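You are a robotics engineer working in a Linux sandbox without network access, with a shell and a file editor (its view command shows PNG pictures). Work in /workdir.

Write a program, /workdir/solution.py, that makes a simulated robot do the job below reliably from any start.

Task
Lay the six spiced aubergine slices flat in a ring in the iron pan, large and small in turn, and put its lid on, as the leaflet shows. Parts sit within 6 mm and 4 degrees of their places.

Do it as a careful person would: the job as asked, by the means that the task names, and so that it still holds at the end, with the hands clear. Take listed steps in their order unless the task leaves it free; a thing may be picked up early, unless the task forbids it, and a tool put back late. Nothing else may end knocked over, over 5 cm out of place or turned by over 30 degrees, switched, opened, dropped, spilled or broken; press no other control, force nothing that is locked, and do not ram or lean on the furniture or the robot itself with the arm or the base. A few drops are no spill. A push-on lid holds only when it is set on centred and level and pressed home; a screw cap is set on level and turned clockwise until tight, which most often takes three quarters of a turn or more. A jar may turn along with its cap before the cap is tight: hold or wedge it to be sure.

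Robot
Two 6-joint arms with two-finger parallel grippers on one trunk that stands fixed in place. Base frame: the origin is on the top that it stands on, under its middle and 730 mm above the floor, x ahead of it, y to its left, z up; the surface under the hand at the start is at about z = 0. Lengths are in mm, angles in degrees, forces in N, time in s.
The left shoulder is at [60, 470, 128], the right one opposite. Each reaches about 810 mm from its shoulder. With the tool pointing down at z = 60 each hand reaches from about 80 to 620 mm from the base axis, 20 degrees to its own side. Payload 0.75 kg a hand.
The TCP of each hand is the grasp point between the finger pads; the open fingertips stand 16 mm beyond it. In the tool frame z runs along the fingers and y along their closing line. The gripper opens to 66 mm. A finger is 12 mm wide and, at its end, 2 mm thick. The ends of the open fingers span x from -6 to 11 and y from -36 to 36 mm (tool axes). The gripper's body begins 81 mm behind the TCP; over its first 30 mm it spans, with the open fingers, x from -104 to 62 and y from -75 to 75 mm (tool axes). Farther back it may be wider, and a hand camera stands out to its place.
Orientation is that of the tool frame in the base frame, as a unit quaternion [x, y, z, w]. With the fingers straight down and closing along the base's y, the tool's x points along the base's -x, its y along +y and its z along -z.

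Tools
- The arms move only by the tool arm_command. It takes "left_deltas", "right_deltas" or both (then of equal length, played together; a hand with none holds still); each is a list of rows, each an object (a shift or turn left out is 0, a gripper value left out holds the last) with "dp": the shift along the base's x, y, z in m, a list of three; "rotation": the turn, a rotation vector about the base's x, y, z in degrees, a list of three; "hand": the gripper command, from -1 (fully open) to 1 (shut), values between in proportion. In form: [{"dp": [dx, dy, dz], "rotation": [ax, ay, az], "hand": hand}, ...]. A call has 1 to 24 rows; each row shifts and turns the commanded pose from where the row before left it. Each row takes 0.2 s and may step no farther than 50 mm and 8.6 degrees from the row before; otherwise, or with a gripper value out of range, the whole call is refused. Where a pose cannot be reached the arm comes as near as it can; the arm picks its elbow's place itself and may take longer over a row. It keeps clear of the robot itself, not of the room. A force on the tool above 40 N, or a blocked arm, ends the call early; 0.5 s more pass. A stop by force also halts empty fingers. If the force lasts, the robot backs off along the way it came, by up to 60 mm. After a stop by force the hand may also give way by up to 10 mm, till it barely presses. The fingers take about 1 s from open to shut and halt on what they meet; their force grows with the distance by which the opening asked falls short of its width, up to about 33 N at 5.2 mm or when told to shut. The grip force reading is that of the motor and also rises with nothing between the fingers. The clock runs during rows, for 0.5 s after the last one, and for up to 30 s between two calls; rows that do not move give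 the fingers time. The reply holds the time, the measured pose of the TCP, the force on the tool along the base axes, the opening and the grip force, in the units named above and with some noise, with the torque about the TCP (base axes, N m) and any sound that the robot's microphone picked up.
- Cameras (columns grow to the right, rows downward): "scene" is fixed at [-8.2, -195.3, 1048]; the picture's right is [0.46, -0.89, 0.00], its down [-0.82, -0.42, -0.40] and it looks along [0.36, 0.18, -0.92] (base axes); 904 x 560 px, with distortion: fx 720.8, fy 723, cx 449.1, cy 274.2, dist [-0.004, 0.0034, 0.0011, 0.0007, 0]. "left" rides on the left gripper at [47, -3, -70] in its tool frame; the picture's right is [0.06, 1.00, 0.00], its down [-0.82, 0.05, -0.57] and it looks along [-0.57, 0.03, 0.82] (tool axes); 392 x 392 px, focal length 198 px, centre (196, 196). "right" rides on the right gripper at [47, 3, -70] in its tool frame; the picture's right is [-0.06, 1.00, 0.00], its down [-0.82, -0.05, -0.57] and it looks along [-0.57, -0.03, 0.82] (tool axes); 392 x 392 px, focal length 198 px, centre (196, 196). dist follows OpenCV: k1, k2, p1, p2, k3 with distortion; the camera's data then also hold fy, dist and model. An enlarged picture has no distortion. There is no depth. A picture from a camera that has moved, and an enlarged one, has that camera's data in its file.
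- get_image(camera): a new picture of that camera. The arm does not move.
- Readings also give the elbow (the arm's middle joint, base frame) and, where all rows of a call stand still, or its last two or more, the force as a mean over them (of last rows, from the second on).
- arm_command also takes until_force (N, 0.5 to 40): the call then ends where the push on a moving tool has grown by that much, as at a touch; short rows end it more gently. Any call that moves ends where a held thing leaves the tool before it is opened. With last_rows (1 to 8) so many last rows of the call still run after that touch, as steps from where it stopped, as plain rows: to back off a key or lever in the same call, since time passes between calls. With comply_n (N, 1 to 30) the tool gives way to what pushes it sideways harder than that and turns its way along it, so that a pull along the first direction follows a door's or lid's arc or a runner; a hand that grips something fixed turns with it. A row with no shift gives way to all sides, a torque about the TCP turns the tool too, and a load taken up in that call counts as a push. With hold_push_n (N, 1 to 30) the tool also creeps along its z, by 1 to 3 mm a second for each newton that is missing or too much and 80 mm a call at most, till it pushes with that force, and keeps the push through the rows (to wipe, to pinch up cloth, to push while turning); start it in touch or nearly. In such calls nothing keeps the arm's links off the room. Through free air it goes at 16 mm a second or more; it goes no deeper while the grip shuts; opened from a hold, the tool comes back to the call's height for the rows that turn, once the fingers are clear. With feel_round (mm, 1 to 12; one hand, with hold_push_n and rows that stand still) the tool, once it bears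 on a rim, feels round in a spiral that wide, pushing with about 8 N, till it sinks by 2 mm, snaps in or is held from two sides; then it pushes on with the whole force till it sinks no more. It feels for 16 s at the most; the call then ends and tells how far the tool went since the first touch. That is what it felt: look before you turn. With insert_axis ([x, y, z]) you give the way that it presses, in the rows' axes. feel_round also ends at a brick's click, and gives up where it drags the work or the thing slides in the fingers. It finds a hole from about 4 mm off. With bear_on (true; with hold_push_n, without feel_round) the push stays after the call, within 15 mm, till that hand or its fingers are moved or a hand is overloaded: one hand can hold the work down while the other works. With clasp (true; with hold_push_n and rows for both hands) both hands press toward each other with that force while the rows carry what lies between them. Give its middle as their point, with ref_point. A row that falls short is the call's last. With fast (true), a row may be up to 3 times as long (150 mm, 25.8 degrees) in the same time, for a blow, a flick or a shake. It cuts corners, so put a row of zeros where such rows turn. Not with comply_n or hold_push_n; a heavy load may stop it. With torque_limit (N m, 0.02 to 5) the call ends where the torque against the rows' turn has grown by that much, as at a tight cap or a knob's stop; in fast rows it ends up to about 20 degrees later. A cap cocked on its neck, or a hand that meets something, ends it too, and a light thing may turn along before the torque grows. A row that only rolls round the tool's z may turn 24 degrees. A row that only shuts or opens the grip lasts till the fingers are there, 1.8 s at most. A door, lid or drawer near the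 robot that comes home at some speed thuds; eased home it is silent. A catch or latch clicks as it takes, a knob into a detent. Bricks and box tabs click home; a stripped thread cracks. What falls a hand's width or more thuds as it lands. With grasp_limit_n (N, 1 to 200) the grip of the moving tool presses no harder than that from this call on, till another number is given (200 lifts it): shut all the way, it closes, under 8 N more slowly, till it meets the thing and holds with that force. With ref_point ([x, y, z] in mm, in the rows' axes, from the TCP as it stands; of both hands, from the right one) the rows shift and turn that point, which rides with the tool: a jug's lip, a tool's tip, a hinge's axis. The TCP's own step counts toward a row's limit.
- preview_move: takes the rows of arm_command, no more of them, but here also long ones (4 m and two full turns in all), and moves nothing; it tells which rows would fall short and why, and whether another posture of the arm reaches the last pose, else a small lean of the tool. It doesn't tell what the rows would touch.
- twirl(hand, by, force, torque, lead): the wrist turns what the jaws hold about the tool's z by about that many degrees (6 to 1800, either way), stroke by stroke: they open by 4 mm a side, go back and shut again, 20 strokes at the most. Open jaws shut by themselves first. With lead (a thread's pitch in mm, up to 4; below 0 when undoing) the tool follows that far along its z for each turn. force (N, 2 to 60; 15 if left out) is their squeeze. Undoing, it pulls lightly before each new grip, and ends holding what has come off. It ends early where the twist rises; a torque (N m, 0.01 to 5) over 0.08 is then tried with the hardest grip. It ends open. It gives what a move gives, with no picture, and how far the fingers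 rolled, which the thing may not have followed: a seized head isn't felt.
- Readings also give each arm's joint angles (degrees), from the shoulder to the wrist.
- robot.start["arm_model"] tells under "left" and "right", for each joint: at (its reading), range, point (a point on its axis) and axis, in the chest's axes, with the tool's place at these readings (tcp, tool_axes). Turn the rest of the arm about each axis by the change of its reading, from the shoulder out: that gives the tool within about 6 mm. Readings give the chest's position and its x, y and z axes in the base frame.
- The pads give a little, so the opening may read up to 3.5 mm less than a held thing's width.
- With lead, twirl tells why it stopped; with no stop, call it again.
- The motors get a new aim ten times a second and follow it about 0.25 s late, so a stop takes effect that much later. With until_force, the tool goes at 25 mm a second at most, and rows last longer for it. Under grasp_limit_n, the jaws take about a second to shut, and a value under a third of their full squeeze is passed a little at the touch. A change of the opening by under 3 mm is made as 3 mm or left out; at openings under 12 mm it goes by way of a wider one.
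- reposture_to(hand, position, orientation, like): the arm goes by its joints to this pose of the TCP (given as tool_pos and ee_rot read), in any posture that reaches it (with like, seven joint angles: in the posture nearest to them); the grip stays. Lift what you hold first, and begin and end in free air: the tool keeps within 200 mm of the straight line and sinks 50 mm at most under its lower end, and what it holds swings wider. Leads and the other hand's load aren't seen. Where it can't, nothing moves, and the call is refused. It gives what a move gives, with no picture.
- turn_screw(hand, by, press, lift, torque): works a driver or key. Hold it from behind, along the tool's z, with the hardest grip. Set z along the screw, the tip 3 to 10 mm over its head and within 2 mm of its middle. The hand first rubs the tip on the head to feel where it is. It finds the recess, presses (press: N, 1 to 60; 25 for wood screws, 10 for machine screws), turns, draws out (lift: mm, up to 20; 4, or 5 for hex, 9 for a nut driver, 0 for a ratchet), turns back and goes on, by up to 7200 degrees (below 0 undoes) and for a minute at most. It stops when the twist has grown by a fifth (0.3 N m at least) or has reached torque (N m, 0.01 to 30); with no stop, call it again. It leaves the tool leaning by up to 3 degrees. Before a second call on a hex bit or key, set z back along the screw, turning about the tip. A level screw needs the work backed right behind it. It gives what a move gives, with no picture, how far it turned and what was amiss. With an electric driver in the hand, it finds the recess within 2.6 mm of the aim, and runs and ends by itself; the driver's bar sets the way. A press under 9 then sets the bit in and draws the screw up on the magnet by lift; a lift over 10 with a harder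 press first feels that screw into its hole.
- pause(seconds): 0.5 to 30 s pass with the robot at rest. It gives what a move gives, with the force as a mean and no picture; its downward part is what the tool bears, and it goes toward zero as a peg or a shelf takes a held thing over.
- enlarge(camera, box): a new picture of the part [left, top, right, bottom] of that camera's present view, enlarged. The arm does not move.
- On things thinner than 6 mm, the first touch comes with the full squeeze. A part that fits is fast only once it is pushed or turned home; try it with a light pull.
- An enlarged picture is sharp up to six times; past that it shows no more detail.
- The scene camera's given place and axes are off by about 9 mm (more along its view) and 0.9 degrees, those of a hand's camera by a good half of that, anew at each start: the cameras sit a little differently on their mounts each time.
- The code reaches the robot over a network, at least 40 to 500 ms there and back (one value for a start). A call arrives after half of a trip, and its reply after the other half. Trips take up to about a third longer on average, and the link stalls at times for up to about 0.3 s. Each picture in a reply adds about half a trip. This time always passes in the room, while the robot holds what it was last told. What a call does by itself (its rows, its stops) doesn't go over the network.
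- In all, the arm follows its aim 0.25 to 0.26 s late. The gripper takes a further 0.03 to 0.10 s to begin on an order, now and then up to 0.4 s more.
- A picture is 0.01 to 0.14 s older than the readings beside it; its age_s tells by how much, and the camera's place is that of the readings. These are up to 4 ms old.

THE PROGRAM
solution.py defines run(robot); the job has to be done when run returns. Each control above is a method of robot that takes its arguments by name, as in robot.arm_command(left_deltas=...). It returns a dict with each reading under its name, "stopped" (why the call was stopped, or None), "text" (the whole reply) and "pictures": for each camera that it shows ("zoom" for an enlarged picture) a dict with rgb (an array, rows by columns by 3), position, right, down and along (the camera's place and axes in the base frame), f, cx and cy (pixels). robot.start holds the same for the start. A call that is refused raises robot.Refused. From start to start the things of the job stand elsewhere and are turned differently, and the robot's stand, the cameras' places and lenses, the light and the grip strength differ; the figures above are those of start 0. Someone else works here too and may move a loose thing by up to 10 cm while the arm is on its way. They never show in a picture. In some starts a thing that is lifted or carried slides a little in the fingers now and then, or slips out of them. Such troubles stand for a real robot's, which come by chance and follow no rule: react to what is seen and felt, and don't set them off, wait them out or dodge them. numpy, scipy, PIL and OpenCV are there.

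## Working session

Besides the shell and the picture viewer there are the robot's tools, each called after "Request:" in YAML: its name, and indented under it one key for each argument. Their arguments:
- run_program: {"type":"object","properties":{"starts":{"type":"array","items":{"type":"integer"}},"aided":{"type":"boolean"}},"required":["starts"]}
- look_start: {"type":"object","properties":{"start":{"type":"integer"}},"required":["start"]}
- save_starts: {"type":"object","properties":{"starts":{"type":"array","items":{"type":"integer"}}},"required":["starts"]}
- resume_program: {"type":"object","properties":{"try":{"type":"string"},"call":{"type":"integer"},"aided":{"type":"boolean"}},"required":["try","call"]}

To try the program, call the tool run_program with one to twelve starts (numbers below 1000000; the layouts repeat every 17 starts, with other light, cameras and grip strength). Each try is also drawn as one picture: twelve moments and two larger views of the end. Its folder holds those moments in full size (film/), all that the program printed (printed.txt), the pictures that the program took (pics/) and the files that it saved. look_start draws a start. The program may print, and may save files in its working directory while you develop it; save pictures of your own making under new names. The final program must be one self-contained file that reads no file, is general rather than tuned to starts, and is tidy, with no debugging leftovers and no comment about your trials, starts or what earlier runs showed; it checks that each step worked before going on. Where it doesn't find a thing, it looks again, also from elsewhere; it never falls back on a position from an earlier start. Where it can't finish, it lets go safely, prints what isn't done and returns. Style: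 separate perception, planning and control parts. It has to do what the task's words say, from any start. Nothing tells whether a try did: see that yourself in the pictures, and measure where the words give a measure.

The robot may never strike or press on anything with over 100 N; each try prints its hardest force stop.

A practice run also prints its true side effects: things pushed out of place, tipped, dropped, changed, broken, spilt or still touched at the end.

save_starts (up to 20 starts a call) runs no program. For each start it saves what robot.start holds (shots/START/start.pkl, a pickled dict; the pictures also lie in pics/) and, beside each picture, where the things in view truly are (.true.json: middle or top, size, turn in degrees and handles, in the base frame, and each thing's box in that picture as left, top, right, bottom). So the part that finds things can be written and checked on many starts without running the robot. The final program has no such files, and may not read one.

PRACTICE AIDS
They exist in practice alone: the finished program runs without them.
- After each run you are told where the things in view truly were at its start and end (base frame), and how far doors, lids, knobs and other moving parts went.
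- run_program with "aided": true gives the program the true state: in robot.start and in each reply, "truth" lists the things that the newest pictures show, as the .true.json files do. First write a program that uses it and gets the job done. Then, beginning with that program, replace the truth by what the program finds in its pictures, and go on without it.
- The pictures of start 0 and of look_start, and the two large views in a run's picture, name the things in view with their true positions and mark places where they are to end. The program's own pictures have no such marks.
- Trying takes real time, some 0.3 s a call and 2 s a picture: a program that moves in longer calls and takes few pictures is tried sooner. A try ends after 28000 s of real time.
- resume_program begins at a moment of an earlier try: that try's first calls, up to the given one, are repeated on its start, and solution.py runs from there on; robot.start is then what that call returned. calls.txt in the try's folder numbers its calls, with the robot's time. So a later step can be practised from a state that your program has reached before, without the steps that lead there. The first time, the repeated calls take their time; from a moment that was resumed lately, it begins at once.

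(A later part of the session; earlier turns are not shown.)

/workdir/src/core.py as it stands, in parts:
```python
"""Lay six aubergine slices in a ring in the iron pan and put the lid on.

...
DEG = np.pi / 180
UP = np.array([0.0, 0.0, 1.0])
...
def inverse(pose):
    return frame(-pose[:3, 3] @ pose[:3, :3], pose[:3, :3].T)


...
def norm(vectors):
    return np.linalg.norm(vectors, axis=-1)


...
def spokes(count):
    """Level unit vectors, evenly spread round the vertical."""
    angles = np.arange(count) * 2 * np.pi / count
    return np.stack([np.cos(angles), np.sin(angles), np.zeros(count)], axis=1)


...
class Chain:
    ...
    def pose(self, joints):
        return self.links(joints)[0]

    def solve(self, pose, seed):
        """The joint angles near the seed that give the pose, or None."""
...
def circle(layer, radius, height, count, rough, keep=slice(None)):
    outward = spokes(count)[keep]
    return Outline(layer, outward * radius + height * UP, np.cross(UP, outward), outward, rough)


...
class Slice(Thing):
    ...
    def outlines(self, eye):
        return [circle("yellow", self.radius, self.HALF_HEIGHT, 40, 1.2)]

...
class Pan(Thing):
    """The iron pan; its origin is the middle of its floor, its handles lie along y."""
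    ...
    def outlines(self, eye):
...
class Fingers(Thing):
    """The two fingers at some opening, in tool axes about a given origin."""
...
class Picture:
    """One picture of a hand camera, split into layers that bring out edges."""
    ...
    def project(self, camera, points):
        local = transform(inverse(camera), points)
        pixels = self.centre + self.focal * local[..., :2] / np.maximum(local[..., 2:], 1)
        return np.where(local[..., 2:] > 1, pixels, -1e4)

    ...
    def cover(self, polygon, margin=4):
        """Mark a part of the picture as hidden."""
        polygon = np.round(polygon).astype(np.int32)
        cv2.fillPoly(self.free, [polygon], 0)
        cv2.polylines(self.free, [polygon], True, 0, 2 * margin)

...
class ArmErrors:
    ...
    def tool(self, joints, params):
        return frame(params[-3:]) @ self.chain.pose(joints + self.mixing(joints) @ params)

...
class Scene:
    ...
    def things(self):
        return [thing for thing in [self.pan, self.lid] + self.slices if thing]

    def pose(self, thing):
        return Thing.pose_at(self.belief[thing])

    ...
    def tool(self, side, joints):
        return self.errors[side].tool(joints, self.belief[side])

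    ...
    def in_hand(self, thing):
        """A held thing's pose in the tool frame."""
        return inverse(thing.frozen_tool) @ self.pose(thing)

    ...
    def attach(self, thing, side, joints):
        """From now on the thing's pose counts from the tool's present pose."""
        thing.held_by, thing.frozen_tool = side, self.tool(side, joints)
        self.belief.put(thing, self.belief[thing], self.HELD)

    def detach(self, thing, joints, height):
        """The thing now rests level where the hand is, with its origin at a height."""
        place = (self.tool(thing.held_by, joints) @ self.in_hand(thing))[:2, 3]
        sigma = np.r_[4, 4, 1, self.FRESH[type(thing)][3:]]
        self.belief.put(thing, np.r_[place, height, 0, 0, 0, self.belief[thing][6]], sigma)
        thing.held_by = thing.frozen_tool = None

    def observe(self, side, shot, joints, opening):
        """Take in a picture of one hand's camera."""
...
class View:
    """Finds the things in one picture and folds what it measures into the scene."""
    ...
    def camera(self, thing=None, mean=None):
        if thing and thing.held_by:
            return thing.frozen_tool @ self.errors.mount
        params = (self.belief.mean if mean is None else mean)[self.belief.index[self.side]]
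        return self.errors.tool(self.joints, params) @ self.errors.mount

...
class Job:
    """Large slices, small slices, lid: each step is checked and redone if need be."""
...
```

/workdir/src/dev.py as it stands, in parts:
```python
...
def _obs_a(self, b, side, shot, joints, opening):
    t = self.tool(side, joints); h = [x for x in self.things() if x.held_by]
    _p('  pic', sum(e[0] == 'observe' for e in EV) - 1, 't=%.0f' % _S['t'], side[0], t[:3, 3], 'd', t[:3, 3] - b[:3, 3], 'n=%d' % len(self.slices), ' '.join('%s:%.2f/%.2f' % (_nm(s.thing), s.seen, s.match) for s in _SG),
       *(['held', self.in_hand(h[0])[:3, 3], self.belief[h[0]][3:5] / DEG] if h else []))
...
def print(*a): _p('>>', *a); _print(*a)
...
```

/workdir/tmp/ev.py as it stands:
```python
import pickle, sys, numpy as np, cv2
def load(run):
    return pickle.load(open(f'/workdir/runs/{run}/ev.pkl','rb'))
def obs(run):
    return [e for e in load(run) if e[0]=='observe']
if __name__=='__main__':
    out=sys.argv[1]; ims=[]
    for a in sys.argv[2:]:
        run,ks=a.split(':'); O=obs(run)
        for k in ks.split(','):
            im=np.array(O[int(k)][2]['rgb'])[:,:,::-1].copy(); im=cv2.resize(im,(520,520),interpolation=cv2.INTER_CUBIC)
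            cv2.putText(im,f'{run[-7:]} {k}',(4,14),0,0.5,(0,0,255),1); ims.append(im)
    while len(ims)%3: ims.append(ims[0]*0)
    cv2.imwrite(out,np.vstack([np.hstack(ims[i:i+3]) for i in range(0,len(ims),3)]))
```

View /workdir/tmp/a.png

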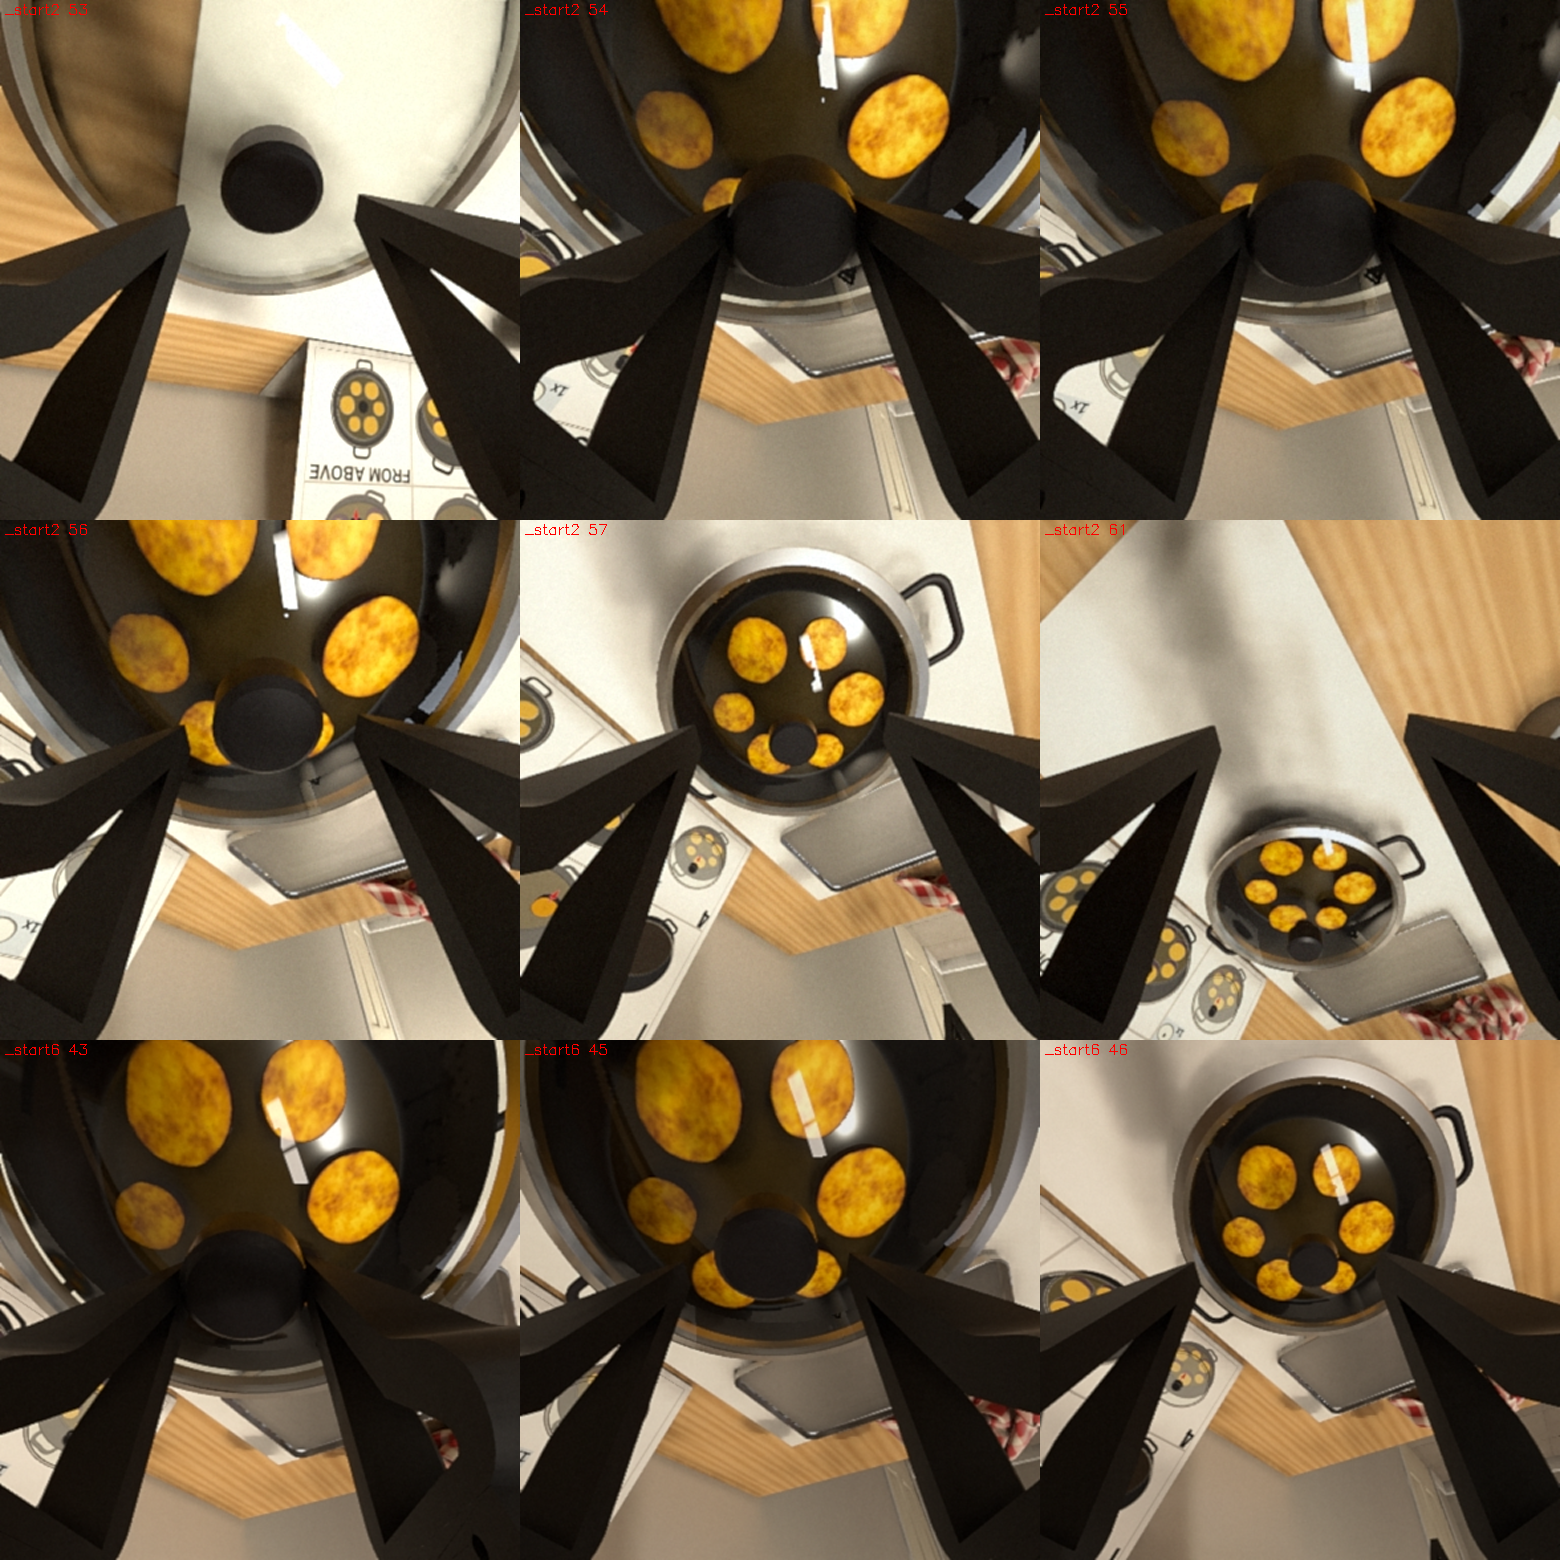

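```bash
cd /workdir && cat > tmp/replay.py <<'E'
import sys, pickle, numpy as np, cv2
sys.path.insert(0,'/workdir/src'); sys.path.insert(0,'/workdir/tmp')
import core as C
from core import *
np.set_printoptions(suppress=True, precision=1, linewidth=220)
def load(run): return pickle.load(open(f'/workdir/runs/{run}/ev.pkl','rb'))
SG=[]
_f=View.fuse
def _fuse(self,s): SG.extend(s); return _f(self,s)
View.fuse=_fuse
def nm(t): return getattr(t,'size',type(t).__name__)[:3]
class R: pass
def mkscene(start):
    r=R(); r.start=start
    return Job(r).scene
def replay(run, cb=None, pre=None, stop=None):
    EV=load(run); sc=mkscene(EV[0][1]); k=-1
    for e in EV[1:]:
        if e[0]=='observe':
            k+=1
            if stop is not None and k>stop: break
            _,side,shot,joints,opening,lw,truth=e[:7]
            sc.lid_wanted=lw; SG.clear()
            if pre: pre(k,sc,e)
            sc.observe(side,shot,joints,opening)
            if cb: cb(k,sc,e,list(SG))
        elif e[0]=='attach':
            _,place,is_lid,side,j=e
            t=sc.lid if is_lid else min(sc.slices,key=lambda t:norm(sc.place(t)-place))
            sc.attach(t,side,j)
        elif e[0]=='detach':
            t=next(t for t in sc.things() if t.held_by); sc.detach(t,e[1],e[2])
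    return sc
def view_of(sc,e):
    _,side,shot,joints,opening=e[:5]
    pic=Picture(shot); er=sc.errors[side]
    j=er.chain.solve(pic.read_camera@inverse(er.read_mount),joints)
    for corners in Fingers(opening,0).corners: pic.cover(pic.project(er.mount,corners))
    return View(sc,side,j,pic)
def draw(sc,e,sg,Z=2,label=''):
    v=view_of(sc,e); im=cv2.resize(np.array(e[2]['rgb'])[:,:,::-1].copy(),None,fx=Z,fy=Z,interpolation=cv2.INTER_CUBIC)
    im=(255*(im/255.)**0.75).astype(np.uint8)
    for t in sc.things():
        if t.held_by and t.held_by!=e[1]: continue
        view=inverse(sc.pose(t))@v.camera(t)
        for l in t.outlines(view[:3,3]):
            for p in v.picture.project(view,l.points+sc.belief[t][6]*l.outward):
                if abs(p).max()<1000: cv2.circle(im,tuple((p*Z).round().astype(int)),1,(255,0,255) if isinstance(t,Lid) else (255,128,0),-1)
    for s in sg:
        for m,c in zip(s.marks,s.clear):
            if c: cv2.circle(im,tuple((m*Z).round().astype(int)),2,(0,255,0),1)
    cv2.putText(im,label,(4,14),0,0.5,(0,0,255),1)
    return im
def sheet(ims,out,cols=2):
    while len(ims)%cols: ims.append(ims[0]*0)
    cv2.imwrite(out,np.vstack([np.hstack(ims[i:i+cols]) for i in range(0,len(ims),cols)]))
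def line(k,sc,e,sg):
    h=[x for x in sc.things() if x.held_by]
    return ' '.join(map(str,['pic',k,e[1][0],sc.tool(e[1],e[3])[:3,3],'n=%d'%len(sc.slices),' '.join('%s:%.2f/%.2f'%(nm(s.thing),s.seen,s.match) for s in sg)]+(['held',sc.in_hand(h[0])[:3,3],sc.belief[h[0]][3:5]/DEG] if h else [])))
if __name__=='__main__':
    ims=[]
    for a in sys.argv[2:]:
        run,ks=a.split(':'); ks=list(map(int,ks.split(',')))
        def cb(k,sc,e,sg):
            if k in ks: print(line(k,sc,e,sg)); ims.append(draw(sc,e,sg,label=f'{run} {k}'))
        replay(run,cb,stop=max(ks))
    sheet(ims,sys.argv[1])
E
time python3 tmp/replay.py tmp/a.png 012_start2:52,54,57 012_start6:43; python3 - <<'E'
import sys; sys.path.insert(0,'/workdir/tmp')
from ev import *
O=obs('012_start6')
for k in (42,43,46):
    print([t for t in O[k][6] if 'lid' in str(t)])
E
```

```text
pic 52 r [ 354.2 -356.2  142.4] n=6 Lid:0.64/0.95
pic 54 r [354.3  14.1 133.1] n=6 Lid:0.35/0.56 Pan:0.24/0.88 lar:1.00/1.00 lar:0.47/1.00 sma:0.47/0.89 sma:1.00/1.00 held [ 8.4 -2.4 50.4] [-3.5 -1.9]
pic 57 r [328.7 -37.6 235.1] n=6 Pan:0.41/0.67 lar:1.00/1.00 lar:1.00/1.00 sma:1.00/0.95 sma:1.00/1.00 sma:0.65/1.00 lar:0.62/1.00
pic 43 r [330.5  -3.1 134. ] n=6 Lid:0.42/0.63 Pan:0.25/0.85 lar:1.00/1.00 lar:0.85/1.00 sma:1.00/1.00 sma:0.85/0.94 held [ 0.  -3.7 52.5] [-2.3  0.8]
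[{'name': 'domed pan lid', 'centre': [339.0, -333.0, 43.0], 'size': [251.0, 251.0, 62.0], 'yaw': 166.0, 'tilt': 0, 'foot_top_z': [12.0, 74.0]}]
[{'name': 'domed pan lid', 'centre': [331.0, -8.0, 107.0], 'size': [251.0, 251.0, 62.0], 'yaw': -161.0, 'tilt': 1, 'foot_top_z': [75.0, 140.0]}]
[{'name': 'domed pan lid', 'centre': [325.0, -9.0, 90.0], 'size': [251.0, 251.0, 62.0], 'yaw': -160.0, 'tilt': 2, 'foot_top_z': [54.0, 126.0]}]
real	0m12.647s
user	0m18.240s
sys	0m0.352s
```

View /workdir/tmp/a.png

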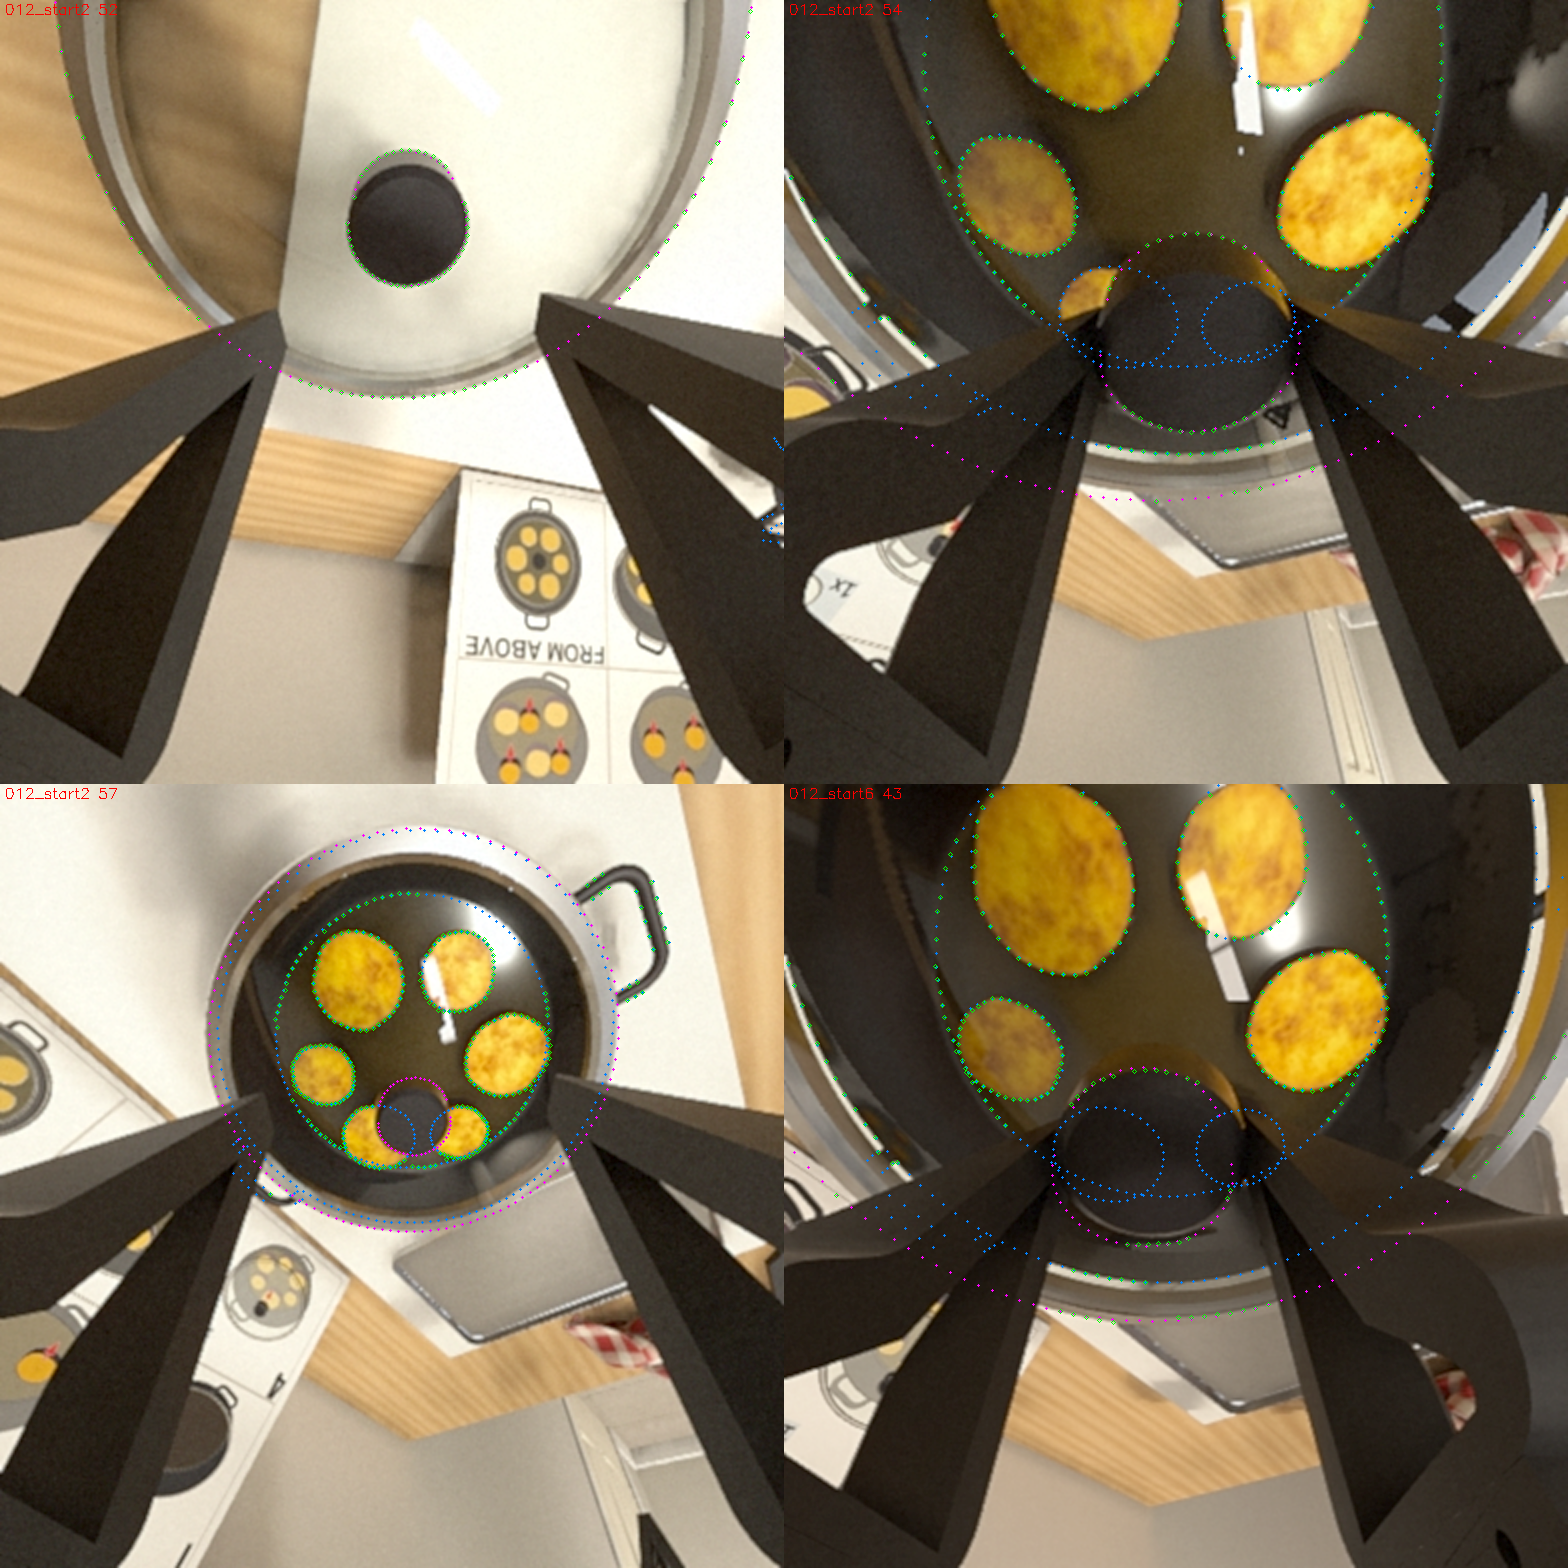

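```bash
cd /workdir && cat > tmp/unwrap.py <<'E'
from replay import *
rows=[]
def truth(e,name): return next(t for t in e[6] if name in t['name'])
for run,ks in (('012_start2',[57,63]),('012_start6',[46,52]),('012_start1',None),('012_start4',None),('011_start0',None)):
    n=sum(e[0]=='observe' for e in load(run))
    ks=ks or [n-1]
    def cb(k,sc,e,sg):
        if k not in ks: return
        v=view_of(sc,e); cam=v.camera()
        c=sc.place(sc.pan)+Pan.DEPTH*UP
        try: c[:2]+=(np.array(truth(e,'lid')['centre'])-truth(e,'iron pan')['centre'])[:2]
        except StopIteration: print('no truth')
        r=np.arange(135,98,-0.25); P=c+2.6*UP+r[:,None,None]*spokes(1440)[None]
        px=v.picture.project(cam,P).astype(np.float32)-0.5
        im=cv2.remap(np.array(e[2]['rgb'])[:,:,::-1],px[...,0],px[...,1],cv2.INTER_CUBIC)
        im=(255*(im/255.)**0.75).astype(np.uint8)
        for rr in (125.5,113,105): im[int((135-rr)*4),::12]=(0,0,255)
        b=np.arctan2(*(cam[:3,3]-c)[1::-1])%(2*np.pi); cv2.circle(im,(int(b/2/np.pi*1440),8),6,(0,255,0),-1)
        cv2.putText(im,f'{run} {k} eye {norm((cam[:3,3]-c)[:2]):.0f} {(cam[:3,3]-c)[2]:.0f}',(4,140),0,0.5,(0,255,0),1)
        rows.append(im); print(line(k,sc,e,sg))
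    replay(run,cb,stop=max(ks))
cv2.imwrite('/workdir/tmp/a.png',np.vstack(rows))
E
cd tmp && python3 unwrap.py
```

```text
pic 57 r [328.7 -37.6 235.1] n=6 Pan:0.41/0.67 lar:1.00/1.00 lar:1.00/1.00 sma:1.00/0.95 sma:1.00/1.00 sma:0.65/1.00 lar:0.62/1.00
pic 63 r [308.4 -94.5 220.3] n=6 Pan:0.31/0.88 lar:0.72/1.00 lar:1.00/1.00 sma:1.00/0.90 sma:1.00/1.00 sma:0.53/1.00 lar:0.57/1.00
pic 46 r [310.3 -54.2 230.9] n=6 Pan:0.39/0.74 lar:0.95/0.97 lar:1.00/1.00 sma:0.62/1.00 sma:1.00/1.00 lar:0.65/1.00 sma:1.00/1.00
pic 52 r [320.1 -91.2 219. ] n=6 Pan:0.39/0.81 lar:0.62/0.96 lar:1.00/1.00 sma:1.00/1.00 lar:0.70/1.00 sma:1.00/1.00
pic 52 r [327.  -33.3 226.6] n=6 Pan:0.39/0.80 lar:0.90/1.00 lar:1.00/1.00 lar:0.62/1.00 sma:1.00/1.00 sma:1.00/1.00 sma:0.68/1.00 Lid:0.86/0.81
pic 46 r [328.3 -40.1 226.6] n=6 Pan:0.39/0.85 lar:0.95/0.97 sma:1.00/1.00 sma:1.00/0.93 sma:0.65/1.00 lar:1.00/1.00 lar:0.68/1.00 Lid:0.88/0.74
pic 47 r [327.9 -28.5 222.9] n=6 Pan:0.41/0.83 lar:0.60/1.00 sma:1.00/0.88 lar:1.00/1.00 sma:0.68/1.00 sma:1.00/1.00 lar:0.80/1.00 Lid:0.86/0.83
```

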